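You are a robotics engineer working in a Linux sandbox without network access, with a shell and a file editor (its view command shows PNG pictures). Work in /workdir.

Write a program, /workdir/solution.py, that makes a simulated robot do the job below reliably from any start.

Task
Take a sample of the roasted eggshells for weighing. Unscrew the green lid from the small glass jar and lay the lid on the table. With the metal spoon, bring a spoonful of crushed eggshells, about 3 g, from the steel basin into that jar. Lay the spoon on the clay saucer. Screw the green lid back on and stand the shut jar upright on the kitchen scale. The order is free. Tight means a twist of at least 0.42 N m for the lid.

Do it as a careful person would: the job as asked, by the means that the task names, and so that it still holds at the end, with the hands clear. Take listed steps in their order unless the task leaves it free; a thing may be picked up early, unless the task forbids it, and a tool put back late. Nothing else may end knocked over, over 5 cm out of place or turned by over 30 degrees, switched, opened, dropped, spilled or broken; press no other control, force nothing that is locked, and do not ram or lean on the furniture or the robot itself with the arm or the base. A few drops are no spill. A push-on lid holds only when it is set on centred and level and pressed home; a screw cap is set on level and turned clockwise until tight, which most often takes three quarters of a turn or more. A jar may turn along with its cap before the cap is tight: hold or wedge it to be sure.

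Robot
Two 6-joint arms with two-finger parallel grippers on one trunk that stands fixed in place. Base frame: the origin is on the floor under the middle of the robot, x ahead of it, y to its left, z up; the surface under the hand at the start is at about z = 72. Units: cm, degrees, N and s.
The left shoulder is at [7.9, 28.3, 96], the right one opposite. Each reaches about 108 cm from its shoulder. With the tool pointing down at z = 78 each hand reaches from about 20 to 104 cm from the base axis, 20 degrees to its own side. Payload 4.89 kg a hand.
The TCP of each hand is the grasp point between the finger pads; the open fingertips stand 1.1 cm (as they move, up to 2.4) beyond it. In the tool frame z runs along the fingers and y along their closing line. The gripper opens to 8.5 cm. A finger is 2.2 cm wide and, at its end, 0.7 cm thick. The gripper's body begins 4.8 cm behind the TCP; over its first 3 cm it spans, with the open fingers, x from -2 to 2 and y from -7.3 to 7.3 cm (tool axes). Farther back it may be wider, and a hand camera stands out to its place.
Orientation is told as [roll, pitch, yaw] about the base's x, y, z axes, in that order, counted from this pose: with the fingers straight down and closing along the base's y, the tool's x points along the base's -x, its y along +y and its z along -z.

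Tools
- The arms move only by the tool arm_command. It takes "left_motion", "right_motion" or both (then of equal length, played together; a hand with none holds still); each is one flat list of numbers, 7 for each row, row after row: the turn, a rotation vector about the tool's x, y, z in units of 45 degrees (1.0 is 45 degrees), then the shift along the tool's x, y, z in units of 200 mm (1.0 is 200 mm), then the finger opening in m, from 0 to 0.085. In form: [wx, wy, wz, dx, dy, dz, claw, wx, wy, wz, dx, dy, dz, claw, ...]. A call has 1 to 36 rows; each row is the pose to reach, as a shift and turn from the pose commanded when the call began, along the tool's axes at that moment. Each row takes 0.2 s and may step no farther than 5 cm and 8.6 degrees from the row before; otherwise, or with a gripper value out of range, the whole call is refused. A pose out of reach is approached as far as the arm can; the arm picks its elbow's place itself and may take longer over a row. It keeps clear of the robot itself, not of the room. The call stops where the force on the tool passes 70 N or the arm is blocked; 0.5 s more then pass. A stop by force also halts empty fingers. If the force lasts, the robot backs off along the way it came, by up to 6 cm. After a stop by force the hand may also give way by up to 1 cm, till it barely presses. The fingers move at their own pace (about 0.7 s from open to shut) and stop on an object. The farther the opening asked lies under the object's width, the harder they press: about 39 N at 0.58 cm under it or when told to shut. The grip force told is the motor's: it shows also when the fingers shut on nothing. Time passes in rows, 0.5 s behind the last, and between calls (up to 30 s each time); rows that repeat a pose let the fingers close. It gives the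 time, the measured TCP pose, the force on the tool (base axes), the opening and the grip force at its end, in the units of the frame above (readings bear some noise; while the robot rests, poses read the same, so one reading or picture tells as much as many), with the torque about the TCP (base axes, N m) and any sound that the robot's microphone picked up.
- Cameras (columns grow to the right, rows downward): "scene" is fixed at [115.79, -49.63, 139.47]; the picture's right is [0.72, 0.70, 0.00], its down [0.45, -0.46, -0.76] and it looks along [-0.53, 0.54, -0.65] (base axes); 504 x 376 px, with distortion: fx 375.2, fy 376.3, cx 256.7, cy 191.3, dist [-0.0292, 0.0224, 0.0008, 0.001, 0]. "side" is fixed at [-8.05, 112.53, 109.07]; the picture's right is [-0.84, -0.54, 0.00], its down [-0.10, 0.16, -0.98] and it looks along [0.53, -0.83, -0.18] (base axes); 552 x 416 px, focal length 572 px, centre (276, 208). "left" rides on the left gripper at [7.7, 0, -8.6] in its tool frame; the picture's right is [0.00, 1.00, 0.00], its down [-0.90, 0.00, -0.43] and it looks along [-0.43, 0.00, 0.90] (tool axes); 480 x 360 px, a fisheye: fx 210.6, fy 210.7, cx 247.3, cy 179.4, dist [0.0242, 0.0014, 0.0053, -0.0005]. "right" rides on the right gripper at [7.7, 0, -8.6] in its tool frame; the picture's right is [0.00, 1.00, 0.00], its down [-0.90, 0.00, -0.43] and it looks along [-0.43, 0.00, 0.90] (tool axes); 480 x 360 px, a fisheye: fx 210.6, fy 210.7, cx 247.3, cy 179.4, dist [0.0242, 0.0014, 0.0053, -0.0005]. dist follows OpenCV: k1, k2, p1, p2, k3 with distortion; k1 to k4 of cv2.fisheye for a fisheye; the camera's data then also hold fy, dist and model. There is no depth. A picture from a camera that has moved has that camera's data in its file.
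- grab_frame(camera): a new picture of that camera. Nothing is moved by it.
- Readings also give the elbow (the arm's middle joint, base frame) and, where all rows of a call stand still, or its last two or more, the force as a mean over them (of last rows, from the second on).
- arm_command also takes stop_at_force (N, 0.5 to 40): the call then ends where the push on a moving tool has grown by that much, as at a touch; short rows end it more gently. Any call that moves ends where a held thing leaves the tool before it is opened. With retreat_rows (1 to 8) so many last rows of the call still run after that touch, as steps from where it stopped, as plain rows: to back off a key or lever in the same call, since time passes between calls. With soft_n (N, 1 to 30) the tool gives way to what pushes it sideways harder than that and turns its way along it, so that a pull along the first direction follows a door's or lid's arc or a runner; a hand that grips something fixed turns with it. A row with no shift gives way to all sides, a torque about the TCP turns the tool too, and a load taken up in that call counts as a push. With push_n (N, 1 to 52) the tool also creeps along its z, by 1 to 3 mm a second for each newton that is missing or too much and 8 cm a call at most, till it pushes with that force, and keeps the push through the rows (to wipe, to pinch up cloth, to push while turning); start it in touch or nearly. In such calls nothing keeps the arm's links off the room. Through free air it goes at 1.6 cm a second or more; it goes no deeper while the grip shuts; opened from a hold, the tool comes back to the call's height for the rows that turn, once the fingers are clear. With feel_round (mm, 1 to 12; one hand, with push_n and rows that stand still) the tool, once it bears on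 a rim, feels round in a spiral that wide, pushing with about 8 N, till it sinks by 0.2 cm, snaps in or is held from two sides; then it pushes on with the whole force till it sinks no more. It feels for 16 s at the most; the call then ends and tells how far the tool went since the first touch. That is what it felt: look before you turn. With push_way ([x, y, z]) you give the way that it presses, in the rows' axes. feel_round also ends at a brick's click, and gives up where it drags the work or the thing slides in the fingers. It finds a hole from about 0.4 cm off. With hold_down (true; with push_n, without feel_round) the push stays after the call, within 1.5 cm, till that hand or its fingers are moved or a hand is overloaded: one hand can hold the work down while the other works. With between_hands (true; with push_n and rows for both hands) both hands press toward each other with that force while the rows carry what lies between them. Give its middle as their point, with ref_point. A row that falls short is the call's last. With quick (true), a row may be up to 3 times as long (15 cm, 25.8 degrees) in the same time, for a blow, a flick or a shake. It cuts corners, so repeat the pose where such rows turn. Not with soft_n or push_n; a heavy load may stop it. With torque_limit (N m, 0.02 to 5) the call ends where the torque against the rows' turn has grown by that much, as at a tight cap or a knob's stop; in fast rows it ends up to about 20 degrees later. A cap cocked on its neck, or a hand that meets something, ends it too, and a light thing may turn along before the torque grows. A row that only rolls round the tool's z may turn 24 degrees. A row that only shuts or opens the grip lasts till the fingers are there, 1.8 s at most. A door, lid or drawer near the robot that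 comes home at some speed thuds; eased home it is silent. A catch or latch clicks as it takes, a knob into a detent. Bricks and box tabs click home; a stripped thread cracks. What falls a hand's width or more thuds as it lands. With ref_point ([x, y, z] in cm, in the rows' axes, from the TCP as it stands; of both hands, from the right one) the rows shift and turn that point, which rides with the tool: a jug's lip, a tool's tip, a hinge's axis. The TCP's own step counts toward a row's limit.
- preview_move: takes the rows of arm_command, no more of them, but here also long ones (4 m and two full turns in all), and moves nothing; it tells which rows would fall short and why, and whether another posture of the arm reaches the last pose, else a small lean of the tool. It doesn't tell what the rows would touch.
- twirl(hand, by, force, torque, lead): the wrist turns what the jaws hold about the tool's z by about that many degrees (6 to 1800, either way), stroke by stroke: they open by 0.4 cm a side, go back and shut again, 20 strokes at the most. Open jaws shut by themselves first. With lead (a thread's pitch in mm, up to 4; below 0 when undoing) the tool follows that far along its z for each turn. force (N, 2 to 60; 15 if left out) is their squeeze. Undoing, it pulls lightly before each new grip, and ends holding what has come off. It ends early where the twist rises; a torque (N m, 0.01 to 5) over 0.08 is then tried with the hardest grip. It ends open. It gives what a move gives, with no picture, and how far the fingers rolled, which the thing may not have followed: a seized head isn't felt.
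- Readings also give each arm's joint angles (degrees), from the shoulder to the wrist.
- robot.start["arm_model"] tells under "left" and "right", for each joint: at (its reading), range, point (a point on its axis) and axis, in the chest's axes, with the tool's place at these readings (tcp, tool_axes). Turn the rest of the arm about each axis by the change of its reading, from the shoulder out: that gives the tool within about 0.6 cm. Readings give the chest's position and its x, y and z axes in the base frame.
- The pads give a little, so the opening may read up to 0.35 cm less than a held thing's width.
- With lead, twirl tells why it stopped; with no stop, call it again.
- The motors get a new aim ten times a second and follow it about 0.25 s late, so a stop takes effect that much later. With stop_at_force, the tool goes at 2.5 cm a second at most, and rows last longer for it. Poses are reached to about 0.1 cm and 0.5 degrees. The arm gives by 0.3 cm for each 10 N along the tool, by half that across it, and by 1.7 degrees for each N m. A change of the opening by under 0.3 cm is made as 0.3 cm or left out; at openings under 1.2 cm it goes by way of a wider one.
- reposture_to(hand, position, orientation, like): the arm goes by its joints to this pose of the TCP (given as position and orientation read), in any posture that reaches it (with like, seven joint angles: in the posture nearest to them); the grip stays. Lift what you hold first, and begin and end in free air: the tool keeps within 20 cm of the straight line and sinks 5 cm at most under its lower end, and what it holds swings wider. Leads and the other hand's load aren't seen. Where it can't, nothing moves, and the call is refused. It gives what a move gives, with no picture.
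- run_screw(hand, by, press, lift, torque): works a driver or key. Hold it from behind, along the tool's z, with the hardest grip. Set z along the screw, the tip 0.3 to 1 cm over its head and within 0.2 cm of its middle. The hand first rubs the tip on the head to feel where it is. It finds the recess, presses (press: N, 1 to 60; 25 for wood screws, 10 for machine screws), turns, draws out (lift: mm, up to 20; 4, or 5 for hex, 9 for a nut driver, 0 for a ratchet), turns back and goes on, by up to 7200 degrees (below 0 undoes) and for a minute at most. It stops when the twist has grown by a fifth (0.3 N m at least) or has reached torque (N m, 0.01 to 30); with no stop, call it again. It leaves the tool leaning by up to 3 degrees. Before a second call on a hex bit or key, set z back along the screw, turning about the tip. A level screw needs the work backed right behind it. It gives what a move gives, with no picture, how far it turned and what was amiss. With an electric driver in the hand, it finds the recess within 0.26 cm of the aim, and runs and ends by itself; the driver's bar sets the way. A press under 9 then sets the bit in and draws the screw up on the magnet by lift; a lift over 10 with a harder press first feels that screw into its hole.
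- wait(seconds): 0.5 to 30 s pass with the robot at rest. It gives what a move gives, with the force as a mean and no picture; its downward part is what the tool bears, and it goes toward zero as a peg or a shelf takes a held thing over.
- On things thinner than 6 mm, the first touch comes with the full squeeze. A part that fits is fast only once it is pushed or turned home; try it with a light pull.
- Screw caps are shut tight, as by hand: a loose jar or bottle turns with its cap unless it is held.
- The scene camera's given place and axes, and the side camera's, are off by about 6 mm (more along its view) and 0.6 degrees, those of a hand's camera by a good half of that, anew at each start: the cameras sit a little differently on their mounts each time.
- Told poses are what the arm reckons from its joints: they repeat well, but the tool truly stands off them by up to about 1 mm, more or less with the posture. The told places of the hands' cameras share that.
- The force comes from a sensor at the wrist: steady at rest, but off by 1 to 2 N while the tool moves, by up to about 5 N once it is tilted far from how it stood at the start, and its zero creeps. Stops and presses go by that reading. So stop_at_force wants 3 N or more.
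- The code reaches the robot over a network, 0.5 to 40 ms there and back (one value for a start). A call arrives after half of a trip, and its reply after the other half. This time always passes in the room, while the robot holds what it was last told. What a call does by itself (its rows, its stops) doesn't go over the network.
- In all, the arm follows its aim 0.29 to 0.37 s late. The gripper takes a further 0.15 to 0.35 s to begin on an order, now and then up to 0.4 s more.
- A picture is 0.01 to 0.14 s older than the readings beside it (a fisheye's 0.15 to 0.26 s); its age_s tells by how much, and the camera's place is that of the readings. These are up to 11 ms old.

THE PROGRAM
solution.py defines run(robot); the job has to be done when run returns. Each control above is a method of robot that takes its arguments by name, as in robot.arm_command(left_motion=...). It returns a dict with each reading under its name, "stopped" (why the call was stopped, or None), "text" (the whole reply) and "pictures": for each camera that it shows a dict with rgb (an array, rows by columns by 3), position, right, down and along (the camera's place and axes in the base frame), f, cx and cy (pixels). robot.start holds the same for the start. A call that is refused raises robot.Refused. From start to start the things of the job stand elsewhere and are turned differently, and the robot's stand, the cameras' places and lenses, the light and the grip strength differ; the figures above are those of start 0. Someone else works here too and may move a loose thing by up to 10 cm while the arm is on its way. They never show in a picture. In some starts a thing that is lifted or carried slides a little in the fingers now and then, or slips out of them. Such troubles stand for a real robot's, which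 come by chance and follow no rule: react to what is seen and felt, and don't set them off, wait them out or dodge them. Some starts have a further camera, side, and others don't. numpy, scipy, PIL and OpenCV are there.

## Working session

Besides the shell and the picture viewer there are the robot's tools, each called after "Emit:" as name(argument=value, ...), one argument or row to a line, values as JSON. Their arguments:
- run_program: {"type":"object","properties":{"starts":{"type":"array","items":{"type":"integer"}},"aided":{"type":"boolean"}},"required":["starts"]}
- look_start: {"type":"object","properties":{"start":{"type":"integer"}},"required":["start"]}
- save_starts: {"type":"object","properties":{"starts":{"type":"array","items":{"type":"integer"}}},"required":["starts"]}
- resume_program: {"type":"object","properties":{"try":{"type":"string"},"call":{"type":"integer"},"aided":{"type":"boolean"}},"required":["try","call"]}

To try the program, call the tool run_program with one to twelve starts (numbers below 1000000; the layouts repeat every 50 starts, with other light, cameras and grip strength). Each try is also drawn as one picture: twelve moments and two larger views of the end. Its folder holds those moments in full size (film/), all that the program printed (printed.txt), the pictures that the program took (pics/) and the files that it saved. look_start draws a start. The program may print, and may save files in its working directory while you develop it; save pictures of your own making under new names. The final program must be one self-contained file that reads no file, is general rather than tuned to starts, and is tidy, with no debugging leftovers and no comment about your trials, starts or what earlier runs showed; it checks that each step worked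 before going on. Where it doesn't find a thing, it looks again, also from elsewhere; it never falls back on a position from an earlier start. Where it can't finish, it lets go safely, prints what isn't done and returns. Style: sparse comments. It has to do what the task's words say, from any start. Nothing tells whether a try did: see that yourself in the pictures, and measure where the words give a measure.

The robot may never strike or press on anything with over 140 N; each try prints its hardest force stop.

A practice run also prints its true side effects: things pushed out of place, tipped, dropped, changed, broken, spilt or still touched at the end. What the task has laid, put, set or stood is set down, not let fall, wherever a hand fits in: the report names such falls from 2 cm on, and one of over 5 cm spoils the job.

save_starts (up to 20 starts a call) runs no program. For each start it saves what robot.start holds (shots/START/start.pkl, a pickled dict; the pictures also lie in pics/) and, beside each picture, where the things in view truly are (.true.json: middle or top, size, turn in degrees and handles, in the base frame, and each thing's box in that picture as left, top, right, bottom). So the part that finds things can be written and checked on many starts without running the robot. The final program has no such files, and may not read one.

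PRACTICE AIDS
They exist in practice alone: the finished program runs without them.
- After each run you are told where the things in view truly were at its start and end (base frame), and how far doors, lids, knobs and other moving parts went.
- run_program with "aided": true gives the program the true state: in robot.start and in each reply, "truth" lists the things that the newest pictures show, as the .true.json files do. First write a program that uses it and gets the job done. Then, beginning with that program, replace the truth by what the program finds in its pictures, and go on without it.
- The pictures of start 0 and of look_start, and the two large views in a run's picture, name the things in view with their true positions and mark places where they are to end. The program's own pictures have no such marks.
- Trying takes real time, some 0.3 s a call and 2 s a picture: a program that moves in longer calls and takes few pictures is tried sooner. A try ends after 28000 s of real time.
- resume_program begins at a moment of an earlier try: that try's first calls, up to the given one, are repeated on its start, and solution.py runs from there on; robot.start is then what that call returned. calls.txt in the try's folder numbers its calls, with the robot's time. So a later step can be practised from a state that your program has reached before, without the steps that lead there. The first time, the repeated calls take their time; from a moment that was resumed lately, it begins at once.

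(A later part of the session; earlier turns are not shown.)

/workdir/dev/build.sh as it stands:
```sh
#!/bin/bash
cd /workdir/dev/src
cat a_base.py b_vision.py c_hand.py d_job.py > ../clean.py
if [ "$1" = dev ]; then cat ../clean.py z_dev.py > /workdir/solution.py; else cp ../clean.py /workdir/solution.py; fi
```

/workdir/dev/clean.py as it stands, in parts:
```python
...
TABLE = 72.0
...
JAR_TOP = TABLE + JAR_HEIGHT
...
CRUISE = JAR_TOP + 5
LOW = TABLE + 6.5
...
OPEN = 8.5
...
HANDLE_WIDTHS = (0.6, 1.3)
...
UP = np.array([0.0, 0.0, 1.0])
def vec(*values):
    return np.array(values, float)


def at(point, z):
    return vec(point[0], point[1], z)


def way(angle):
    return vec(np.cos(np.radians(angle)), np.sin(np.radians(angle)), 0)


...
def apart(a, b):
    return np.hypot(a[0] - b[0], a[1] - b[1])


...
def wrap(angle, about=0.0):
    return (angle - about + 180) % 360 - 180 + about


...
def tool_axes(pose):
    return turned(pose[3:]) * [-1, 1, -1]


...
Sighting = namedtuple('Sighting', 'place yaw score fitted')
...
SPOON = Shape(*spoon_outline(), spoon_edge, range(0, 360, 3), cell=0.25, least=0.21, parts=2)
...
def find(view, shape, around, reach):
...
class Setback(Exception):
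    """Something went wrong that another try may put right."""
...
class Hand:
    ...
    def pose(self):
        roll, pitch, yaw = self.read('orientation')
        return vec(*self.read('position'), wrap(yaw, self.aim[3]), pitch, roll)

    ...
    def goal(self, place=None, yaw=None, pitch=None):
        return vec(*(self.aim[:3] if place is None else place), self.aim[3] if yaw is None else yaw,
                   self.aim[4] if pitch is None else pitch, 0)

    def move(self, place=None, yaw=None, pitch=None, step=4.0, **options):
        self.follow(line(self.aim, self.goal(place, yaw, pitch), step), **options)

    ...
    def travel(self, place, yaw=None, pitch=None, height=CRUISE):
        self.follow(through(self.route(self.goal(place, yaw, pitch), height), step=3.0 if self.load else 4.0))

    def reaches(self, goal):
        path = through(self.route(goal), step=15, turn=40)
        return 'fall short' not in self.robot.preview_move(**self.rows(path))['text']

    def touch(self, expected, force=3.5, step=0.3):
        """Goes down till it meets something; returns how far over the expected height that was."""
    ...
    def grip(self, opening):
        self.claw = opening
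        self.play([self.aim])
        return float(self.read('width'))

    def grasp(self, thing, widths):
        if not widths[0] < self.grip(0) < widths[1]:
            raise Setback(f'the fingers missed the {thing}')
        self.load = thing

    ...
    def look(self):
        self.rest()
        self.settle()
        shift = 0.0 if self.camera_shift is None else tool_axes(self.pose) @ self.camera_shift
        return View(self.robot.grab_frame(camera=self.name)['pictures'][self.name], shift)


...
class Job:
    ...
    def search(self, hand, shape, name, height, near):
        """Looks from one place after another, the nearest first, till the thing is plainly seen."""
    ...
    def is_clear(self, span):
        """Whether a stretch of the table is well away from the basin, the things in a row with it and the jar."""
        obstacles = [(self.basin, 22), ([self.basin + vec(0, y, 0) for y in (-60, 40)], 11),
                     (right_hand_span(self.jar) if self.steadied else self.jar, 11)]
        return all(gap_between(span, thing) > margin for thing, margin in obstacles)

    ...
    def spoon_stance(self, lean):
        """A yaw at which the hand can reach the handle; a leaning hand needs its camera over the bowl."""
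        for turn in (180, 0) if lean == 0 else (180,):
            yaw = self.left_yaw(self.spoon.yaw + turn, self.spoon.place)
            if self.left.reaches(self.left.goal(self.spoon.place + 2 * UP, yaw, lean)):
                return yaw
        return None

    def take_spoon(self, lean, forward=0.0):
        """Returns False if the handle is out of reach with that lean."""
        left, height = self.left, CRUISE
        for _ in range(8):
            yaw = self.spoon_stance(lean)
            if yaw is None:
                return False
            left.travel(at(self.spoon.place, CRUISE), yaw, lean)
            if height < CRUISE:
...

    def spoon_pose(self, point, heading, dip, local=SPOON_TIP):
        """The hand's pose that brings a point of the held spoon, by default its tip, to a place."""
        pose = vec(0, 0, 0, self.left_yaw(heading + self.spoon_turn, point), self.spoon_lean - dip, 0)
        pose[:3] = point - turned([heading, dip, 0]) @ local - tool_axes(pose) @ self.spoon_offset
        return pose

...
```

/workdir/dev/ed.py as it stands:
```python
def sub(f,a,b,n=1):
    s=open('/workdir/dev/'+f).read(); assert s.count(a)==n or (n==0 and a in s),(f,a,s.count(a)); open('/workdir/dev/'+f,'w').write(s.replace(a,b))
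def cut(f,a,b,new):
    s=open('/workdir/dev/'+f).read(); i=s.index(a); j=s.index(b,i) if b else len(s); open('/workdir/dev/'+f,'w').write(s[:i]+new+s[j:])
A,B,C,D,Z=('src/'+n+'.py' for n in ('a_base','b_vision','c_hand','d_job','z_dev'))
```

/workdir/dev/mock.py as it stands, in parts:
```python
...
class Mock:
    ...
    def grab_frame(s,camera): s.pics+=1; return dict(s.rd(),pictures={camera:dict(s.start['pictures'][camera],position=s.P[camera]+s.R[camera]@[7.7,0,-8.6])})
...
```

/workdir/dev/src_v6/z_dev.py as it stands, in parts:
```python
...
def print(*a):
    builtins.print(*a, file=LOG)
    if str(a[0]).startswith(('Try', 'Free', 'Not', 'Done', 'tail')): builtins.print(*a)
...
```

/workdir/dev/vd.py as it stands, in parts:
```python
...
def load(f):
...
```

```bash
cd /workdir/dev; cat src/a_base.py src/c_hand.py; cat src/z_dev.py
```

```text
"""Spoon a 3 g sample of eggshells into the small jar, shut it and stand it on the scale.

The left hand works the lid and the spoon; the right one steadies the jar and takes it to the scale.
Lengths are in cm and angles in degrees, in the base frame. A pose is [x, y, z, yaw, pitch, roll].
"""
from collections import namedtuple

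import cv2
import numpy as np
from scipy import ndimage
from scipy.spatial.transform import Rotation

TABLE = 72.0
JAR_HEIGHT = 11.1
JAR_TOP = TABLE + JAR_HEIGHT
LID_HEIGHT = 1.5
SCALE_HEIGHT = 1.8
HEAP_TOP, HEAP_SLOPE = TABLE + 14.85, 0.425
CRUISE = JAR_TOP + 5
LOW = TABLE + 6.5

CAMERA = np.array([7.7, 0.0, -8.6])  # in the tool's frame
OPEN = 8.5
JAR_WIDTHS = (7.9, 8.45)
LID_WIDTHS = (6.8, 7.5)
NECK_OR_LID_WIDTHS = (6.1, 7.5)
HANDLE_WIDTHS = (0.6, 1.3)
SPOON_LEAN = 30.0
SPOON_TIP = np.array([12.45, 0.0, 1.25])
SCOOP_HEADING = 30.0

FLAKE, BRIMFUL = 0.375, 6.6  # g
LEAST_SAMPLE, SAMPLE, MOST_SAMPLE = 2.6, 3.0, 3.4  # g
TIGHT = 0.7  # N m

UP = np.array([0.0, 0.0, 1.0])


def vec(*values):
    return np.array(values, float)


def at(point, z):
    return vec(point[0], point[1], z)


def way(angle):
    return vec(np.cos(np.radians(angle)), np.sin(np.radians(angle)), 0)


def bearing(vector):
    return np.degrees(np.arctan2(vector[1], vector[0]))


def apart(a, b):
    return np.hypot(a[0] - b[0], a[1] - b[1])


def gap_between(first, second):
    """The least level distance between two points or segments."""
    a, b = (np.linspace(ends[0], ends[-1], 30)[:, :2] for ends in map(np.atleast_2d, (first, second)))
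    return np.linalg.norm(a[:, None] - b, axis=-1).min()


def wrap(angle, about=0.0):
    return (angle - about + 180) % 360 - 180 + about


def turned(angles):
    return Rotation.from_euler('ZYX', angles, degrees=True).as_matrix()


def tool_axes(pose):
    return turned(pose[3:]) * [-1, 1, -1]


# ---------------------------------------------------------------- moving

class Setback(Exception):
    """Something went wrong that another try may put right."""


def line(start, end, step=4.0, turn=7.5):
    change = end - start
    count = int(np.ceil(max(np.linalg.norm(change[:3]) / step, np.linalg.norm(change[3:]) / turn, 1)))
    return list(np.linspace(start, end, count + 1)[1:])


def through(poses, **limits):
    return [pose for start, end in zip(poses, poses[1:]) for pose in line(start, end, **limits)]


class Hand:
    def __init__(self, robot, name):
        self.robot, self.name, self.reading = robot, name, robot.start
        self.aim = np.zeros(6)
        self.aim = self.pose
        self.claw = OPEN
        self.load = None
        self.camera_shift = None

    def read(self, key):
        return np.asarray(self.reading[f'{self.name}_{key}'], float)

    @property
    def pose(self):
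        roll, pitch, yaw = self.read('orientation')
        return vec(*self.read('position'), wrap(yaw, self.aim[3]), pitch, roll)

    def miss(self, poses):
        change = poses - self.pose
        return np.linalg.norm(change[..., :3], axis=-1) + 0.15 * np.linalg.norm(wrap(change[..., 3:]), axis=-1)

    def rows(self, path):
        axes, rows = tool_axes(self.aim), []
        for pose in path:
            turn = Rotation.from_matrix(axes.T @ tool_axes(pose)).as_rotvec() / (np.pi / 4)
            rows += [*turn, *(pose[:3] - self.aim[:3]) @ axes / 20, self.claw / 100]
        return {f'{self.name}_motion': [float(value) for value in rows]}

    def play(self, path, **options):
        """Follows the poses; returns why it ended early, or None."""
        for first in range(0, len(path), 36):
            part = path[first:first + 36]
            self.reading = self.robot.arm_command(**self.rows(part), **options)
            if self.reading['stopped'] or self.miss(part[-1]) > 0.9:
                passed = np.array(through([self.aim, *part], step=0.02, turn=0.15))
                self.aim = passed[self.miss(passed).argmin()]
                if self.miss(self.aim) > 0.4 or 'stop_at_force' not in options:
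                    self.aim = self.pose
                return self.reading['stopped'] or 'it fell short'
            self.aim = part[-1]
        return None

    def follow(self, path, **options):
        reason = self.play(path, **options)
        if reason:
            raise Setback(f'the {self.name} arm stopped: {reason}')

    def goal(self, place=None, yaw=None, pitch=None):
        return vec(*(self.aim[:3] if place is None else place), self.aim[3] if yaw is None else yaw,
                   self.aim[4] if pitch is None else pitch, 0)

    def move(self, place=None, yaw=None, pitch=None, step=4.0, **options):
        self.follow(line(self.aim, self.goal(place, yaw, pitch), step), **options)

    def spin(self, yaw):
        """Rows that only turn the upright tool about itself may be longer than others."""
        upright = self.goal(pitch=0)
        if abs(yaw - upright[3]) > 0.5:
            self.follow([upright, *line(upright, self.goal(yaw=yaw, pitch=0), turn=20)])
            self.settle()

    def route(self, goal, height=CRUISE):
        """Up to a height that clears the jar, across, and down; a short hop goes straight."""
        if apart(goal, self.aim) < 2 and np.abs(goal - self.aim)[3:].max() < 15:
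            return [self.aim, goal]
        return [self.aim, *(vec(*at(end, max(end[2], height)), *end[3:]) for end in (self.aim, goal)), goal]

    def travel(self, place, yaw=None, pitch=None, height=CRUISE):
        self.follow(through(self.route(self.goal(place, yaw, pitch), height), step=3.0 if self.load else 4.0))

    def reaches(self, goal):
        path = through(self.route(goal), step=15, turn=40)
        return 'fall short' not in self.robot.preview_move(**self.rows(path))['text']

    def touch(self, expected, force=3.5, step=0.3):
        """Goes down till it meets something; returns how far over the expected height that was."""
        for _ in range(3):
            before = self.aim[2]
            self.play(line(self.aim, self.goal(at(self.aim, expected - 0.7)), step), stop_at_force=force)
            if self.aim[2] < expected + 0.3 or before - self.aim[2] < 0.15:
                break
        return self.aim[2] - expected

    def press(self, path, **options):
        """Follows the poses while pushing down lightly."""
        self.reading = self.robot.arm_command(**self.rows(path), push_n=6, **options)
        self.aim = self.pose

    def grip(self, opening):
        self.claw = opening
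        self.play([self.aim])
        return float(self.read('width'))

    def grasp(self, thing, widths):
        if not widths[0] < self.grip(0) < widths[1]:
            raise Setback(f'the fingers missed the {thing}')
        self.load = thing

    def release(self, opening=OPEN):
        self.load = None
        self.grip(opening)

    def rise(self, height=CRUISE):
        if self.aim[2] < height:
            self.play(line(self.aim, self.goal(at(self.aim, height)), 3.0))

    def rest(self):
        self.reading = self.robot.wait(seconds=0.5)
        return self.read('mean force')

    def settle(self):
        """After a move through free air the hand stands where it is aimed."""
        if self.miss(self.aim) > 0.2:
            self.aim = self.pose

    def look(self):
        self.rest()
        self.settle()
        shift = 0.0 if self.camera_shift is None else tool_axes(self.pose) @ self.camera_shift
        return View(self.robot.grab_frame(camera=self.name)['pictures'][self.name], shift)




# ======== development logging
import pickle, traceback, sys
np.set_printoptions(precision=2, suppress=True, linewidth=220)
import builtins
LOG = open('log.txt', 'w', buffering=1)
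def print(*a):
    builtins.print(*a, file=LOG)
    if str(a[0]).startswith(('Try', 'Free', 'Not', 'Done', 'tail')): builtins.print(*a)
class Spy:
    def __init__(s, robot): s.r = robot; s.start = robot.start; s.Refused = robot.Refused; s.n = 0; s.last = robot.start; s.truth = None
    def __getattr__(s, name):
        def call(**kw):
            r = getattr(s.r, name)(**kw); s.n += 1
            who = [f.name for f in traceback.extract_stack() if f.name in Job.__dict__ and f.name not in ('run','attempt')]
            tag = f'{s.n} ' + '>'.join(who[-2:])
            if name == 'grab_frame':
                d = dict(r['pictures'][kw['camera']]); h = getattr(JOB, kw['camera'])
                d.update(pose={'left': JOB.left.pose, 'right': JOB.right.pose}, truth=r.get('truth'), shift=h.camera_shift, hand=h.name, jar=JOB.jar, held=(JOB.spoon_offset, JOB.spoon_lean))
                s.truth = r.get('truth')
                if type(s.r).__name__ != 'Mock': pickle.dump(d, open(f'p{s.n:03d}_{who[-1] if who else "end"}.pkl', 'wb'))
                print(tag, 'PIC')
            elif name == 'preview_move':
                if 'fall short' in r['text']: print(tag, 'PREVIEW', r['text'][:140])
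            else:
                s.last = r
                if name == 'arm_command':
                    h = 'left' if 'left_motion' in kw else 'right'
                    x = [l[:170] for l in r['text'].split('\n') if not l.startswith(('left_', 'right_', 'time', 'chest', 'truth', 'left joints', 'right joints'))]
                    print(tag, 't', r['time'], h[0], r[h+'_position'], r[h+'_orientation'], 'F', r[h+'_contact_force'], 'Tz', r[h+'_wrist_torque'][2], 'w', r[h+'_width'], r[h+'_finger_force'], *(['!!', x] if x else []))
            return r
        return call
def _true(name):
    for t in SPY.truth or []:
        if t['name'] == name and not (name == 'lid' and t['size'][0] > 9): return t
_find, _gs, _gj, _held = find, grams_on_spoon, grams_in_jar, find_held_spoon
def find(view, shape, around, reach):
    s = _find(view, shape, around, reach)
    name = [n for k, n in ((LID, 'lid'), (SPOON, 'spoon'), (SCALE, 'kitchen scale'), (BASIN, 'steel basin'), (SAUCER, 'plant saucer')) if k.points is shape.points][0]
    t = _true(name); x = ''
    if t:
        c = vec(*t['centre']) - (3*way(t['yaw']) if name == 'spoon' else 0)
        x = f"TRUE {c} yaw {t['yaw']} tilt {t['tilt']}" + (f" ERR {(s.place-c)[:2]}" if s else '')
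    print('    FIND', name, s and f'{s.place} yaw {s.yaw:.1f} score {s.score:.2f} z {s.fitted[2]:.2f}', x)
    return s
def find_held_spoon(view, pose):
    r = _held(view, pose); t = _true('spoon'); t = t and (t['centre'], t['yaw'], t['tilt'])
    if r is None: print('    HELD none', t)
    else: print('    HELD', r, 'change', r-pose, 'score %.2f' % match(view, HELD_SPOON, r[None], .1)[0], 'mid', r[:3]+turned(r[3:])@vec(3,0,.9), t)
    return r
def grams_on_spoon(view, pose):
    g = _gs(view, pose); print('    FLAKES spoon %.2f skim %.2f scoop %d' % (g / FLAKE, JOB.skim_depth, JOB.scoops)); return g
def grams_in_jar(view, jar):
    g = _gj(view, jar); print('    FLAKES jar', g and g / FLAKE); return g
def run(robot):
    global JOB, SPY
    robot.start.setdefault('arm_model', {'left': {'point': [[6, 42, 0]]}, 'right': {'point': [[6, -42, 0]]}})
    SPY = Spy(robot); JOB = Job(SPY); JOB.run()
    try:
        JOB.left.travel(vec(50, 20, 100), -90, 0); JOB.left.look(); JOB.right.travel(at(JOB.pan - vec(9, 0, 0), 92), 0, 0, height=98); JOB.right.look()
    except Exception as e: print('tail', e)
```

```bash
cd /workdir/dev; cat src/b_vision.py; diff src_v6/d_job.py src/d_job.py; tail -60 /workdir/solution.py; cat sm lg
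```

```text
# ---------------------------------------------------------------- seeing

# Half the outline of the open gripper in its camera, in focal lengths from the picture's centre.
GRIPPER = np.array([(0, .55), (.3, .57), (.35, .5), (.3, .25), (.33, .13), (.48, .16), (.6, .34),
                    (.8, .35), (1, .66), (1, 1), (0, 1)])

Cues = namedtuple('Cues', 'light warmth seen')
Shape = namedtuple('Shape', 'points normals edge turns cell least parts', defaults=[1])
Sighting = namedtuple('Sighting', 'place yaw score fitted')


class View:
    """A picture from a hand's fisheye camera."""

    def __init__(self, picture, shift=0.0):
        self.rgb = np.asarray(picture['rgb'], np.float32)
        self.position = np.asarray(picture['position'], float) + shift
        self.axes = np.array([picture[key] for key in ('right', 'down', 'along')], float)
        self.focal = vec(picture['f'], picture['fy'])
        self.centre = vec(picture['cx'], picture['cy'])
        self.lens = [*picture['dist'][3::-1], 1]
        seen = np.zeros(self.rgb.shape[:2], np.float32)
        cv2.circle(seen, self.centre.astype(int).tolist(), int(1.13 * self.focal[0]), 1, -1)
        for side in (-1, 1):
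            cv2.fillPoly(seen, [np.int32(self.centre + GRIPPER * [side, 1] * self.focal)], 0)
        smooth = cv2.GaussianBlur(self.rgb, (0, 0), 0.6) + 8
        self.cues = np.dstack([np.log(smooth.mean(2)), np.log(smooth[..., 0] / smooth[..., 1]), seen])

    def project(self, points):
        local = (points - self.position) @ self.axes.T
        radius = np.hypot(local[..., :1], local[..., 1:2]) + 1e-9
        angle = np.arctan2(radius, local[..., 2:])
        return self.centre + self.focal * local[..., :2] / radius * angle * np.polyval(self.lens, angle ** 2)

    def sample(self, image, points):
        where = np.moveaxis(self.project(points)[..., ::-1], -1, 0)
        return np.array([ndimage.map_coordinates(layer, where, order=1) for layer in np.moveaxis(image, -1, 0)])


def soft(value, scale):
    return value / (np.abs(value) + scale)


def ramp(value, low, high):
    return np.clip((value - low) / (high - low), 0, 1)


def spoon_edge(inner, outer, across):
    def contrast(side):
        darker = side.light - inner.light
        return np.maximum(np.maximum(darker, darker / 2) + 3 * (side.warmth - inner.warmth), -0.7)

    wood, glare = np.minimum(outer.warmth, across.warmth) / 0.1, np.minimum(outer.light, across.light) - 4.3
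    return 1.2 * np.clip(np.maximum(wood, glare), 0.1, 1) * soft(np.minimum(contrast(outer), contrast(across)), 1.3)


def steel_edge(inner, outer, across):
    grey = ramp(inner.warmth, 0.55, 0.35) * ramp(inner.warmth, -0.3, -0.15)
    contrast = soft(outer.warmth - inner.warmth, 0.08) + soft(np.abs(outer.light - inner.light), 0.3)
    return np.clip(outer.warmth / 0.12, 0.3, 1) * grey * contrast / 2


def dark_edge(inner, outer, across):
    change = outer.light - inner.light
    return soft(np.maximum(change, -change / 3) + 2 * np.maximum(outer.warmth - inner.warmth, 0), 0.8)


def green_edge(inner, outer, across):
    return ramp(inner.warmth, 0, -0.25) * soft(np.maximum(outer.warmth - inner.warmth, 0), 0.7)


def clay_edge(inner, outer, across):
    return np.clip(outer.warmth / 0.1, 0.3, 1) * soft(inner.warmth - outer.warmth, 0.15)


def circle(radius, height, count):
    normals = np.array([way(angle) for angle in np.arange(count) * 360 / count])
    return radius * normals + height * UP, normals


def rectangle(length, width, height):
    points, normals = [], []
    for angle, depth, side in zip(range(0, 360, 90), [length, width] * 2, [width, length] * 2):
        for along in np.linspace(2 - side / 2, side / 2 - 2, 10):
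            points.append(at(way(angle) * depth / 2 + way(angle + 90) * along, height))
            normals.append(way(angle))
    return np.array(points), np.array(normals)


def spoon_outline():
    """Handle, then bowl, as it lies; the origin is on the table under the place to grip."""
    handle = [(x, np.interp(x, [-6, -4, 0, 5.5], [.5, .55, .48, .29]), np.interp(x, [-6.4, 0, 5], [.2, .9, 1.6]))
              for x in np.linspace(-5.6, 5.4, 11)]
    bowl = [(9.45 - 3 * np.cos(a), 1.92 * np.sin(a) * (1 + 0.1 * np.cos(a)), SPOON_TIP[2])
            for a in np.radians(np.linspace(33, 173, 11))]
    sides = []
    for points in (np.array(handle), np.array(bowl)):
        normals = np.cross(UP, np.gradient(points, axis=0))
        normals /= np.linalg.norm(normals, axis=1, keepdims=True)
        sides += [np.stack([points, normals]) * [1, side, 1] for side in (-1, 1)]
    return np.concatenate(sides, axis=1)


SPOON = Shape(*spoon_outline(), spoon_edge, range(0, 360, 3), cell=0.25, least=0.21, parts=2)
HELD_SPOON = SPOON._replace(edge=dark_edge)
SCALE = Shape(*rectangle(22, 17, SCALE_HEIGHT), steel_edge, range(-90, 90, 3), cell=0.4, least=0.38)
BASIN = Shape(*circle(17.9, 10.0, 90), steel_edge, [0], cell=0.4, least=0.3)
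SAUCER = Shape(*circle(7.45, 2.7, 48), clay_edge, [0], cell=0.35, least=0.28)
LID = Shape(*circle(3.55, 0, 48), green_edge, [0], cell=0.3, least=0.3)


def probes(shape, gap):
    """For each point of the outline: just inside, just outside, and outside on the other side."""
    room = np.abs(shape.points[:, 1:2]) + np.abs(shape.normals[:, :1])
    outer = shape.points + gap * shape.normals
    return np.array([shape.points - np.minimum(gap, room) * shape.normals, outer, outer * [1, -1, 1]])


def match(view, shape, poses, gap):
    points = np.einsum('kij,spj->spki', turned(poses[:, 3:]), probes(shape, gap)) + poses[:, :3]
    inner, outer, across = (Cues(*cues) for cues in np.swapaxes(view.sample(view.cues, points), 0, 1))
    seen = (inner.seen * outer.seen).reshape(shape.parts, -1, len(poses))
    supports = (seen * shape.edge(inner, outer, across).reshape(seen.shape)).mean(1) / np.maximum(seen.mean(1), 0.75)
    return np.maximum(supports, 0).prod(0) ** (1 / shape.parts)


def refine(view, shape, pose, spread):
    """Cross-entropy search for the pose near the given one at which the outline fits best."""
    random = np.random.default_rng(0)
    finest = max(0.1, np.linalg.norm(view.position - pose[:3]) / 170)
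    mean, scatter = np.zeros(6), np.eye(6)
    for gap in np.geomspace(max(0.4, finest), finest, 14):
        tries = random.multivariate_normal(mean, scatter, 300)
        scores = match(view, shape, pose + tries * spread, gap) - 0.003 * (tries ** 2).sum(1)
        best = tries[np.argsort(scores)[-40:]]
        mean, scatter = best.mean(0), 0.9 * np.cov(best.T) + 0.2 * scatter
    return pose + mean * spread, scores.max()


def scan(view, shape, around, reach):
    """The best fit of the outline on a grid of places and turns round a point."""
    cell = shape.cell
    half, rim = int(reach / cell), int(np.hypot(*shape.points.T[:2]).max() / cell) + 3
    axis = np.arange(-half - rim, half + rim + 1) * cell
    grid = around + np.stack(np.broadcast_arrays(axis[:, None], axis, 0), -1)
    cues = view.sample(view.cues, grid + shape.points[:, 2].mean() * UP)
    places = grid[rim:-rim, rim:-rim]
    off_robot = places[..., 0] > 25

    def shifted(offset):
        i, j = rim + np.rint(offset[:2] / cell).astype(int)
        return Cues(*cues[:, i:i + 2 * half + 1, j:j + 2 * half + 1])

    def support(part):
        total = count = 0
        for points in part:
            inner, outer, across = map(shifted, points)
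            seen = inner.seen * outer.seen
            total, count = total + seen * shape.edge(inner, outer, across), count + seen
        return np.maximum(total, 0) / np.maximum(count, 0.75 * len(part))

    best, pose = 0, None
    parts = np.array_split(np.swapaxes(probes(shape, 1.5 * cell), 0, 1), shape.parts)
    for yaw in shape.turns:
        supports = [support(part @ turned([yaw, 0, 0]).T) for part in parts]
        scores = off_robot * np.prod(supports, axis=0) ** (1 / shape.parts)
        index = np.unravel_index(scores.argmax(), scores.shape)
        if scores[index] > best:
            best, pose = scores[index], vec(*places[index], yaw, 0, 0)
    return pose, best


def find(view, shape, around, reach):
    pose, score = scan(view, shape, around, reach)
    if score < shape.least:
        return None
    spread = vec(0.4, 0.4, 0.5, 0, 0, 0) if len(shape.turns) == 1 else vec(0.3, 0.3, 0, 2, 0, 0)
    pose, _ = refine(view, shape, pose, spread)
    ray = pose[:3] + shape.points[:, 2].mean() * UP - view.position
    return Sighting(pose[:3] + ray * (around[2] - pose[2]) / ray[2], pose[3], score, pose[:3])


def find_held_spoon(view, expected):
    """The spoon's pose near the expected one, or None; it may have slid and pivoted between the pads."""
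    fits = [refine(view, HELD_SPOON, expected + vec(0, 0, 0, 0, pivot, 0), vec(0.4, 0.4, 0.05, 1.5, 4, 0))
            for pivot in (0, -15, 15)]
    pose, score = max(fits, key=lambda fit: fit[1] - abs(fit[0][4] - expected[4]) / 200)
    return pose if score > HELD_SPOON.least else None


def patch(view, pose, middle, size, cell):
    """Local coordinates and colours of a square patch that lies level in a thing's frame."""
    x, y = np.meshgrid(*[np.arange(-size / 2, size / 2, cell)] * 2)
    points = pose[:3] + (middle + np.dstack([x, y, 0 * x])) @ turned(pose[3:]).T
    return x, y, view.sample(view.rgb, points)


def grams_on_spoon(view, pose):
    """Judged by how much of the dark bowl is white; flakes slide back, so those near the tip count most."""
    x, y, colour = patch(view, pose, vec(9.45, 0, SPOON_TIP[2]), 8, 0.05)
    radius = np.hypot(x / 3, y / (1.92 * (1 - x / 30)))
    white = colour.min(0)
    white /= np.percentile(white[radius > 1.15], 90)
    if np.mean(white[radius < 0.93] > 0.5) < 0.105:
        return 0.0
    cover = np.average(ramp(white, 0.7, 1), weights=(radius < 0.7) * (x + 3))
    return max(FLAKE, BRIMFUL * cover)


def grams_in_jar(views, jar):
    """Flakes, lit or shaded, lack the green of the jar's bottom; unlike glare, they stay put from view to view."""
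    lacks = []
    for view in views:
        x, y, colour = patch(view, vec(*at(jar, TABLE), 0, 0, 0), 1.0 * UP, 11, 0.08)
        red, green, _ = ndimage.gaussian_filter(colour, (0, 2, 2))
        central = np.hypot(x, y) < 3
        tint = green - red * np.sqrt(0.85 * np.median(green[central]) / np.median(red[central]))
        tint /= np.percentile(tint[central], 65)
        regions = ndimage.label((tint > 0.5) & (green > 0.7 * np.median(green[central])))[0]
        bottom = regions == np.bincount(regions.ravel(), regions.ravel() > 0).argmax()
        middle, radius = cv2.minEnclosingCircle(np.float32([x[bottom], y[bottom]]).T)
        if 3.3 < radius < 4.7:
            lacks.append((np.hypot(x - middle[0], y - middle[1]) < radius - 0.35) * (1 - tint))
    if not lacks:
        return None
    lack, peaks = np.min(lacks, axis=0), []
    for _ in range(30):
        peak = lack.argmax()
        peaks.append(lack.flat[peak])
        lack[np.hypot(x - x.flat[peak], y - y.flat[peak]) < 0.7] = 0
    return FLAKE * sum(peak > max(0.5, 0.78 * peaks[2]) for peak in peaks)


326a327,332
>     def is_clear(self, span):
>         """Whether a stretch of the table is well away from the basin, the things in a row with it and the jar."""
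>         obstacles = [(self.basin, 22), ([self.basin + vec(0, y, 0) for y in (-60, 40)], 11),
>                      (right_hand_span(self.jar) if self.steadied else self.jar, 11)]
>         return all(gap_between(span, thing) > margin for thing, margin in obstacles)
> 
358,363c364,371
<         left.claw = 0.0
<         left.move(at(self.spoon.place + forward * way(self.spoon.yaw), TABLE + 5),
<                   yaw + wrap(2 * (self.spoon.yaw - yaw)) / 2, step=0.3)
<         # A spoon that lies askew would roll over in the grip: press its handle level first.
<         left.touch(fingertips_down + 1.0 + 0.14 * forward)
<         left.move(left.aim[:3] + 0.5 * UP, step=0.25)
---
>         yaw += wrap(2 * (self.spoon.yaw - yaw)) / 2
>         grip, tail, wrist = (at(self.spoon.place + along * way(self.spoon.yaw), TABLE + 5) for along in (forward, -5, -12))
>         # A spoon that lies askew would roll over in the grip: press the end of its handle flat first.
>         if self.is_clear([tail, wrist]) and left.reaches(left.goal(tail - 2.5 * UP, yaw, lean)):
>             left.grip(0)
>             left.move(tail, yaw)
>             left.touch(fingertips_down + 0.45)
>             left.move(tail)
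364a373
>         left.move(grip, yaw)
385,389c394,395
<         obstacles = [(self.basin, 22), ([self.basin + vec(0, y, 0) for y in (-60, 40)], 11),
<                      (right_hand_span(self.jar) if self.steadied else self.jar, 11)]
<         spans = [[step[:3] + end * way(step[3] - self.spoon_turn) for end in (-8, SPOON_TIP[0])]
<                  for step in line(self.left.aim, pose)]
<         free = all(gap_between(span, thing) > margin for span in spans for thing, margin in obstacles)
---
>         free = all(self.is_clear([step[:3] + end * way(step[3] - self.spoon_turn) for end in (-8, SPOON_TIP[0])])
>                    for step in line(self.left.aim, pose))
        if not self.steadied:
            self.right_hand_aside()

    def attempt(self, name, step, tries=7):
        for _ in range(tries):
            try:
                step()
                return True
            except (Setback, self.robot.Refused) as trouble:
                print(f'Trying to {name}: {trouble}.')
            for _ in range(2):
                try:
                    self.free_hands()
                    break
                except (Setback, self.robot.Refused) as trouble:
                    print(f'Freeing the hands: {trouble}.')
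        return False

    def carry_out(self, steps):
        """Returns the steps that are left undone."""
        while steps and self.attempt(*steps[0]):
            steps = steps[1:]
        return steps

    def run(self):
        filling = ('spoon the sample into the jar', self.fill_jar)
        closing = [('screw the lid on', self.shut_jar), ('let go of the jar', self.leave_jar)]
        steps = [('find the things', self.survey),
                 ('make room beside the basin', self.clear_work_place),
                 ('steady the jar', self.steady_jar),
                 ('take the lid off', self.open_jar),
                 filling, *closing,
                 ('stand the jar on the scale', self.weigh_jar),
                 ('lay the spoon on the saucer', self.put_spoon_away)]
        undone = self.carry_out(steps)
        # The arm that steadies the jar may bar the way to the spoon: shut the jar, let go and begin afresh.
        if undone[:1] == [filling] and not self.carry_out(closing):
            undone = self.carry_out(steps)
        self.left.rise(CRUISE + 6)
        self.let_go_of_jar()
        missing = [name for name, step in undone if step != self.leave_jar]
        print(f'Not done: {"; ".join(missing)}.' if missing else 'Done.')


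def run(robot):
    Job(robot).run()

def run(robot):
    j = Job.__new__(Job); j.robot = robot
    left = j.left = Hand(robot, 'left'); j.shoulder = vec(6, 42, 0); j.basin = vec(80, 30, 72); j.jar = vec(55.3, 24.8, JAR_TOP); j.steadied = True
    j.spoon = Sighting(vec(47.35, 38.96, 72), 111.2, 0, None)
    j.is_clear = lambda span: True
    def show(tag):
        r = robot.grab_frame(camera='left'); print(tag, left.pose.round(2), [(t['centre'], t['yaw'], t['tilt']) for t in r['truth'] if t['name'] == 'spoon'])
    grip = left.grip
    def spy(w):
        x = grip(w); show(f'grip {w} {x}'); return x
    left.grip = spy
    j.take_spoon(30); show('held')
    raise SystemExit('probe only')
#!/bin/bash
for d in /workdir/runs/$1_start*; do echo "== $(basename $d): $(awk '/^[0-9]+ .* t [0-9]/{n=$1} /FLAKES spoon/{printf "s%.1f(%.2f) ",$3,$5} /FLAKES jar/{printf "JAR=%s@%s ",$3,n} /^(Try|Free|Not|Done|tail)/{sub("Trying to ",""); printf "[%s %s] ",n,substr($0,1,'${2:-90}')}' $d/log.txt)"; done
#!/bin/bash
# lg run_start [from] [to]
sed -E -e 's/ ?!! \["(left|right) joints allow[^"]*"\]//' -e 's/"(left|right) joints allow[^"]*", //' -e 's/"?stopped in row ([0-9]+) \([a-z ]+\): the force on the tool changed[^]]*/TOUCH/' -e "s/.stopped in row ([0-9]+) \([a-z ]+\): the torque grew[^]]*/TORQUE/" -e 's/, / /g' -e 's/ +/ /g' -e 's/^([0-9]+) [a-z_]+>/\1 /' /workdir/runs/$1/log.txt | awk -v a=${2:-0} -v b=${3:-99999} '/^[0-9]+ /{n=$1} n>=a && n<=b' | grep -v ' PIC$'
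```

```bash
cd /workdir/dev; cat > e24.py <<'EOF'
from ed import *
cut(D, '    def take_spoon(self, lean, forward=0.0):', '    def spoon_pose(', '''    def hover_over_spoon(self, lean, height=CRUISE):
        """Brings the open hand low over the handle; returns False if that is out of reach with this lean."""
        left = self.left
        left.claw = OPEN
        for _ in range(8):
            yaw = self.spoon_stance(lean)
            if yaw is None:
                return False
            left.travel(at(self.spoon.place, CRUISE), yaw, lean)
            if height < CRUISE:
                left.move(at(self.spoon.place, height), stop_at_force=6)
            seen = find(left.look(), SPOON, self.spoon.place, 12)
            there = seen and apart(seen.place, self.spoon.place) < 1.5 and abs(wrap(seen.yaw - self.spoon.yaw)) < 8
            self.spoon = seen or self.search(left, SPOON, 'spoon', TABLE, self.spoon.place)
            if there and height < CRUISE:
                return True
            height = LOW if there else CRUISE
        raise Setback('the spoon could not be located')

    def over_handle(self, along):
        return at(self.spoon.place + along * way(self.spoon.yaw), TABLE + 5)

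    def take_spoon(self, lean, forward=0.0):
        """Returns False if the handle is out of reach with this lean."""
        left, fingertips_down = self.left, TABLE + 2.35 + lean / 120
        if not self.hover_over_spoon(lean):
            return False
        # A spoon that lies askew would roll over in the grip: press the end of its handle flat first.
        tail = self.over_handle(-5)
        if self.is_clear([tail, self.over_handle(-12)]) and left.reaches(left.goal(at(tail, fingertips_down))):
            left.grip(0)
            left.move(tail)
            left.touch(fingertips_down + 0.45)
            left.move(tail)
            if not self.hover_over_spoon(lean, LOW):
                return False
        left.grip(2.4)
        left.move(self.over_handle(forward), left.aim[3] + wrap(2 * (self.spoon.yaw - left.aim[3])) / 2)
        if left.touch(fingertips_down) > 0.5:
            raise Setback('the fingers do not get down beside the handle')
        left.move(left.aim[:3] + 0.15 * UP)
        left.grasp('spoon', HANDLE_WIDTHS)
        self.spoon_offset = (at(left.pose, TABLE) - forward * way(self.spoon.yaw) - left.pose[:3]) @ tool_axes(left.pose)
        self.spoon_lean, self.spoon_turn = lean, 180 * round((left.aim[3] - self.spoon.yaw) / 180)
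        left.move(left.aim[:3] + 4 * UP, step=1.5)
        return True

''')
EOF
python e24.py; ./build.sh; cat x_probe.py | head -30; cat clean.py x_probe.py > ../solution.py; tail -15 ../solution.py
```

```text
def run(robot):
    job = Job(robot); L = job.left
    job.right.travel(RIGHT_ASIDE, 0, 0); L.travel(vec(48, 30, 90), 0, 0)
    def tilt(yaw, a):
        return Rotation.from_matrix(turned([0, a, 0]) @ turned([yaw, 0, 0])).as_euler('ZYX', degrees=True)
    for x in (26, 29, 32):
        for y in (12, 22, 32, 42, 50):
            o = []
            for head in range(-180, 180, 45):
                p = vec(x, y, 74); s = ''
                for turn, pitch, a in ((180, 30, 0), (180, 0, 0), (0, 0, 0), (180, 0, 15), (0, 0, 15), (180, 0, 28), (0, 0, 28)):
                    e = tilt(head + turn, a); e[1] += pitch; e[0] = job.left_yaw(e[0], p)
                    s += 'Y' if L.reaches(vec(*p, *e)) else '.'
                o.append(s)
            print(x, y, *o)
    print(robot.start['arm_model']['left']['point'])
    job = Job(robot); L = job.left
    job.right.travel(RIGHT_ASIDE, 0, 0); L.travel(vec(48, 30, 90), 0, 0)
    def tilt(yaw, a):
        return Rotation.from_matrix(turned([0, a, 0]) @ turned([yaw, 0, 0])).as_euler('ZYX', degrees=True)
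    for x in (26, 29, 32):
        for y in (12, 22, 32, 42, 50):
            o = []
            for head in range(-180, 180, 45):
                p = vec(x, y, 74); s = ''
                for turn, pitch, a in ((180, 30, 0), (180, 0, 0), (0, 0, 0), (180, 0, 15), (0, 0, 15), (180, 0, 28), (0, 0, 28)):
                    e = tilt(head + turn, a); e[1] += pitch; e[0] = job.left_yaw(e[0], p)
                    s += 'Y' if L.reaches(vec(*p, *e)) else '.'
                o.append(s)
            print(x, y, *o)
    print(robot.start['arm_model']['left']['point'])
```

```bash
cd /workdir/dev; cat > x_probe2.py <<'EOF'

def run(robot):
    j = Job.__new__(Job); j.robot = robot
    left = j.left = Hand(robot, 'left'); j.shoulder = vec(6, 42, 0); j.basin = vec(80, 30, 72); j.jar = vec(55.3, 24.8, JAR_TOP); j.steadied = True
    j.spoon = Sighting(vec(47.35, 38.96, 72), 111.2, 0, None)
    j.is_clear = lambda span: True
    def show(tag):
        r = robot.grab_frame(camera='left'); print(tag, left.pose.round(2), j.spoon.place.round(2), round(j.spoon.yaw, 1), [((vec(*t['centre']) - 3 * way(t['yaw'])).round(2), t['yaw'], t['tilt']) for t in r['truth'] if t['name'] == 'spoon'])
    grip = left.grip
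    def spy(w):
        show('before'); x = grip(w); show(f'grip {w} {x}'); return x
    left.grip = spy
    j.take_spoon(30); show('held')
    raise SystemExit('probe only')
EOF
cat clean.py x_probe2.py > ../solution.py; ./lg 022_start125 150 175; python - <<'EOF'
import pickle,glob
f=sorted(glob.glob('/workdir/runs/022_start125/p1*.pkl'))[-1]
print(f,pickle.load(open(f,'rb'))['shift'])
EOF
```

```text
151 take_spoon t 200.1 l [47.45 39.16 88.11] [-0.1 30.2 -69.6] F [-1.7 0.8 1.2] Tz -0.1 w 8.52 0.0
 FIND spoon [47.39 38.94 72. ] yaw 111.0 score 0.40 z 72.00 
155 take_spoon t 202.5 l [47.43 38.94 88.11] [-0.1 30.2 -69.0] F [-1.3 0.9 1.2] Tz -0.08 w 8.52 0.1
156 take_spoon t 207.0 l [47.41 38.87 78.54] [-0.1 30.2 -69.0] F [-2.0 1.0 1.4] Tz -0.11 w 8.52 0.1
 FIND spoon [47.35 38.96 72. ] yaw 111.2 score 0.38 z 72.00 
159 take_spoon t 211.0 l [47.4 38.87 77.04] [-0.1 30.2 -69.0] F [-1.6 1.4 1.8] Tz -0.08 w 0.0 32.9
160 take_spoon t 213.1 l [47.33 38.95 75.66] [-0.1 30.2 -69.0] F [-1.6 0.2 2.8] Tz -0.09 w 0.0 32.7 !! [TOUCH]
161 take_spoon t 214.1 l [47.3 38.91 76.17] [-0.1 30.2 -69.0] F [-1.7 0.9 1.1] Tz -0.11 w 0.0 32.6
162 take_spoon t 215.6 l [47.3 38.91 76.18] [-0.1 30.2 -69.0] F [-1.6 1.1 1.4] Tz -0.1 w 2.41 0.1
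163 take_spoon t 217.6 l [47.35 38.92 74.62] [-0.1 30.2 -69.0] F [-1.2 0.8 2.3] Tz -0.09 w 2.41 0.2 !! [TOUCH]
164 take_spoon t 218.4 l [47.35 38.93 74.72] [-0.1 30.2 -69.0] F [-1.4 0.7 1.6] Tz -0.08 w 2.41 0.1
165 take_spoon t 219.9 l [47.35 38.93 74.72] [-0.1 30.2 -69.0] F [-1.3 0.7 1.4] Tz -0.07 w 0.92 40.8
166 take_spoon t 221.1 l [47.34 38.93 78.78] [-0.1 30.1 -69.0] F [-1.9 0.6 0.9] Tz -0.13 w 0.92 40.9
167 carry_spoon t 223.6 l [49.94 38.92 78.77] [0.0 30.0 -120.0] F [-1.7 1.3 1.0] Tz -0.14 w 0.92 40.8
168 fill_jar t 226.8 l [63.03 22.34 94.8] [0.0 30.0 -150.1] F [-0.8 0.5 0.6] Tz -0.05 w 0.92 41.0
169 sweep t 227.8 l [63.02 22.37 92.21] [0.2 41.9 -150.0] F [-0.3 0.6 1.0] Tz -0.05 w 0.92 41.6
 HELD [ 63.85 22.56 89.54 33.71 -12.53 0. ] change [ 0.36 -0.05 0. 3.71 -0.63 0. ] score 0.39 mid [66.13 24.08 91.07] None
 FLAKES spoon 0.00 skim 1.10 scoop 0
172 sweep t 231.3 l [64.15 21.13 94.48] [0.0 -5.6 -150.1] F [0.5 0.1 -1.0] Tz -0.02 w 0.92 41.0
173 sweep t 235.8 l [63.19 22.7 89.34] [-0.1 54.6 -150.0] F [-0.6 0.8 1.2] Tz -0.09 w 0.92 40.7
174 sweep t 236.9 l [62.69 22.37 92.14] [-0.1 41.3 -149.8] F [-0.7 0.4 0.1] Tz -0.05 w 0.92 41.0
/workdir/runs/022_start125/p189_check_spoon.pkl [ 0.30388312 -0.21076665 -0.95024811]
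```

```bash
cd /workdir/dev; sed -i 's/^    j.is_clear = lambda span: True/    j.is_clear = lambda span: True; left.camera_shift = vec(0.30388312, -0.21076665, -0.95024811)/' x_probe2.py; cat clean.py x_probe2.py > ../solution.py; tail -12 ../solution.py
```

```text
    j = Job.__new__(Job); j.robot = robot
    left = j.left = Hand(robot, 'left'); j.shoulder = vec(6, 42, 0); j.basin = vec(80, 30, 72); j.jar = vec(55.3, 24.8, JAR_TOP); j.steadied = True
    j.spoon = Sighting(vec(47.35, 38.96, 72), 111.2, 0, None)
    j.is_clear = lambda span: True; left.camera_shift = vec(0.30388312, -0.21076665, -0.95024811)
    def show(tag):
        r = robot.grab_frame(camera='left'); print(tag, left.pose.round(2), j.spoon.place.round(2), round(j.spoon.yaw, 1), [((vec(*t['centre']) - 3 * way(t['yaw'])).round(2), t['yaw'], t['tilt']) for t in r['truth'] if t['name'] == 'spoon'])
    grip = left.grip
    def spy(w):
        show('before'); x = grip(w); show(f'grip {w} {x}'); return x
    left.grip = spy
    j.take_spoon(30); show('held')
    raise SystemExit('probe only')
```

Emit:
resume_program(
  try="022_start125",
  call=158,
  aided=true,
)

```text
start 125: the program crashed; ended at 241 s after 32 calls; force stops 0; side effects: tablespoon is still touched; spare jar is still touched; picture: runs/024_start125/film.png
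truly, at the start (base frame, cm): sample jar middle [37.0, -4.8, 77.4], turned 137.0 degrees; spoon middle [37.6, 37.1, 72.9], turned -142.0 degrees; steel basin middle [80.0, 30.0, 77.3], turned -90.0 degrees; plant saucer middle [56.2, -6.4, 73.4], turned -160.0 degrees; kitchen scale pan top [73.3, -26.5, 73.8], turned -88.0 degrees; lid middle [37.0, -4.8, 82.4], turned 137.0 degrees; blue canister cap middle [80.8, 7.6, 90.7], turned -87.0 degrees; big vinegar bottle middle [83.1, 59.3, 91.3], turned -46.0 degrees; funnel middle [92.1, 33.6, 84.3], turned -115.0 degrees; white bottle cap middle [83.1, 59.3, 109.9], turned -46.0 degrees; kitchen scale tare button middle [63.1, -32.3, 73.9], slid to -0.0 (shut 0.0, open 0.2); plastic canister middle [81.2, 0.0, 81.9], turned -87.0 degrees; kitchen scale middle [71.5, -26.5, 72.9], turned -88.0 degrees
truly, at the end (base frame, cm): sample jar middle [56.9, 20.9, 77.4], turned 137.0 degrees; spoon middle [46.2, 41.6, 77.0], turned 112.0 degrees; steel basin middle [80.0, 30.0, 77.3], turned -90.0 degrees; plant saucer middle [56.2, -6.4, 73.4], turned -160.0 degrees; kitchen scale pan top [73.3, -26.5, 73.8], turned -88.0 degrees; lid middle [39.9, 20.9, 72.7], turned -179.0 degrees; blue canister cap middle [80.8, 7.6, 90.7], turned -87.0 degrees; plastic canister middle [81.2, 0.0, 81.9], turned -87.0 degrees; funnel middle [92.1, 33.6, 84.3], turned -115.0 degrees; big vinegar bottle middle [83.1, 59.3, 91.3], turned -46.0 degrees
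truly, parts that move: kitchen scale tare button slides from 0 (shut) to 2 (open) mm: -0 at the start, -0 to -0 on the way, -0 at the end
before [ 47.45  38.93  78.46 -68.9   29.9    0.2 ] [47.35 39.02 72.  ] 111.4 [(array([47.22, 38.82, 72.9 ]), 112.0, 17)]
grip 0 0.0 [ 47.45  38.93  78.46 -68.9   29.9    0.2 ] [47.35 39.02 72.  ] 111.4 [(array([47.22, 38.82, 72.9 ]), 112.0, 17)]
before [ 47.33  39.09  78.49 -68.9   29.8   -0.2 ] [47.25 38.85 72.  ] 111.1 [(array([47.02, 38.72, 72.9 ]), 112.0, 4)]
grip 2.4 2.44 [ 47.33  39.09  78.49 -68.9   29.8   -0.2 ] [47.25 38.85 72.  ] 111.1 [(array([47.02, 38.72, 72.9 ]), 112.0, 4)]
before [ 47.29  38.89  74.71 -68.9   29.8   -0.2 ] [47.25 38.85 72.  ] 111.1 [(array([47.02, 38.72, 72.9 ]), 112.0, 4)]
grip 0 0.96 [ 47.29  38.89  74.71 -68.8   29.8   -0.2 ] [47.25 38.85 72.  ] 111.1 [(array([47.32, 38.82, 72.9 ]), 112.0, 6)]
held [ 47.27  38.87  78.78 -68.8   29.7   -0.2 ] [47.25 38.85 72.  ] 111.1 [(array([47.32, 38.82, 77.  ]), 112.0, 6)]
probe only
```

```bash
cd /workdir/dev; ./sm 022 50; cat sc.py | head -40
```

```text
== 022_start120: s0.0(1.10) s3.0(1.10) s0.0(1.30) s7.1(1.30) JAR=7.0@182 [336 Done.] 
== 022_start121: s0.0(1.10) s7.3(1.10) JAR=8.0@174 [316 Done.] 
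== 022_start125: [141 spoon the sample into the jar: the left arm stoppe] s0.0(1.10) s7.2(1.10) JAR=5.0@183 [187 spoon the sample into the jar: the spoon has slipp] JAR=5.0@201 s0.0(1.16) s2.3(1.16) JAR=6.0@241 s0.0(1.21) s2.7(1.21) JAR=8.0@259 [398 Done.] 
== 022_start134: s0.0(1.10) s10.0(1.10) s0.0(1.06) s4.4(1.06) JAR=4.0@195 s0.0(1.22) s2.3(1.22) JAR=5.0@213 s0.0(1.30) s0.0(1.30) s5.5(1.44) s0.0(1.38) s5.7(1.38) s0.0(1.32) s0.0(1.32) s0.0(1.45) s0.0(1.58) s3.4(1.71) JAR=8.0@271 [405 Done.] 
== 022_start165: [66 make room beside the basin: the left arm stopped: ] [113 make room beside the basin: the left arm stopped: ] s0.0(1.10) s6.2(1.10) JAR=6.0@309 s0.0(1.19) s0.0(1.19) s2.7(1.29) JAR=8.0@332 [455 lay the spoon on the saucer: the left arm stopped:] [505 Done.] 
== 022_start218: s0.0(1.10) s3.4(1.10) s0.0(1.29) s6.5(1.29) JAR=9.0@219 [349 lay the spoon on the saucer: the left arm stopped:] [411 Done.] 
== 022_start69: s0.0(1.10) s8.3(1.10) JAR=7.0@153 [288 Done.] 
== 022_start74: s0.0(1.10) s10.6(1.10) s0.0(1.04) s5.3(1.04) JAR=6.0@191 s0.0(1.16) s2.7(1.16) JAR=8.0@209 [354 Done.] 
== 022_start76: s0.0(1.10) s5.0(1.10) JAR=6.0@189 s0.0(1.23) s3.5(1.23) s0.0(1.21) s3.1(1.21) s0.0(1.20) s0.0(1.20) s0.0(1.30) s0.0(1.40) s0.0(1.50) s2.7(1.60) JAR=6.0@247 s0.0(1.60) s0.0(1.60) s0.0(1.70) s2.5(1.80) JAR=8.0@275 [411 Done.] 
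== 022_start78: s0.0(1.10) s9.1(1.10) s0.0(1.09) s3.5(1.09) JAR=4.0@188 s0.0(1.27) s7.9(1.27) s0.0(1.17) s0.0(1.17) [212 spoon the sample into the jar: the spoon has turne] JAR=4.0@230 s0.0(1.34) s1.3(1.34) s0.0(1.46) s3.0(1.46) JAR=8.0@276 [411 Done.] 
== 022_start81: s0.0(1.10) s5.9(1.10) JAR=5.0@181 s0.0(1.20) s4.5(1.20) s0.0(1.18) s2.5(1.18) JAR=7.0@209 [343 Done.] 
== 022_start87: s0.0(1.10) s9.8(1.10) s0.0(1.07) s5.8(1.07) JAR=5.0@167 s0.0(1.17) s5.1(1.17) s0.0(1.13) s0.0(1.13) s3.2(1.26) JAR=7.0@200 [337 Done.] 
import glob,re
for d in sorted(glob.glob('/workdir/runs/01[7-9]_start*')+glob.glob('/workdir/runs/02[02-9]_start*')):
    out=[];last=0;piv=0
    for l in open(d+'/log.txt'):
        m=re.match(r'\s+HELD \[.*?\] change \[([^\]]*)\]',l)
        if m: piv=float(m[1].split()[4])
        m=re.match(r'\s+FLAKES spoon ([\d.]+) skim ([\d.]+) scoop (\d+)',l)
        if m:
            k=int(m[3]); p=f'^{piv:+.0f}' if abs(piv)>3 else ''
            if k>last: out.append(f'{"abc"[(k-1)%3]}{float(m[1]):.0f}@{float(m[2]):.1f}{p}')
            elif p: out.append('T'+p)
            last=k
        m=re.match(r'\s+FLAKES jar ([\d.]+)',l)
        if m: out.append(f'[{float(m[1]):.0f}]')
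    if last>2: print(d[14:].replace('start',''),*out)
```

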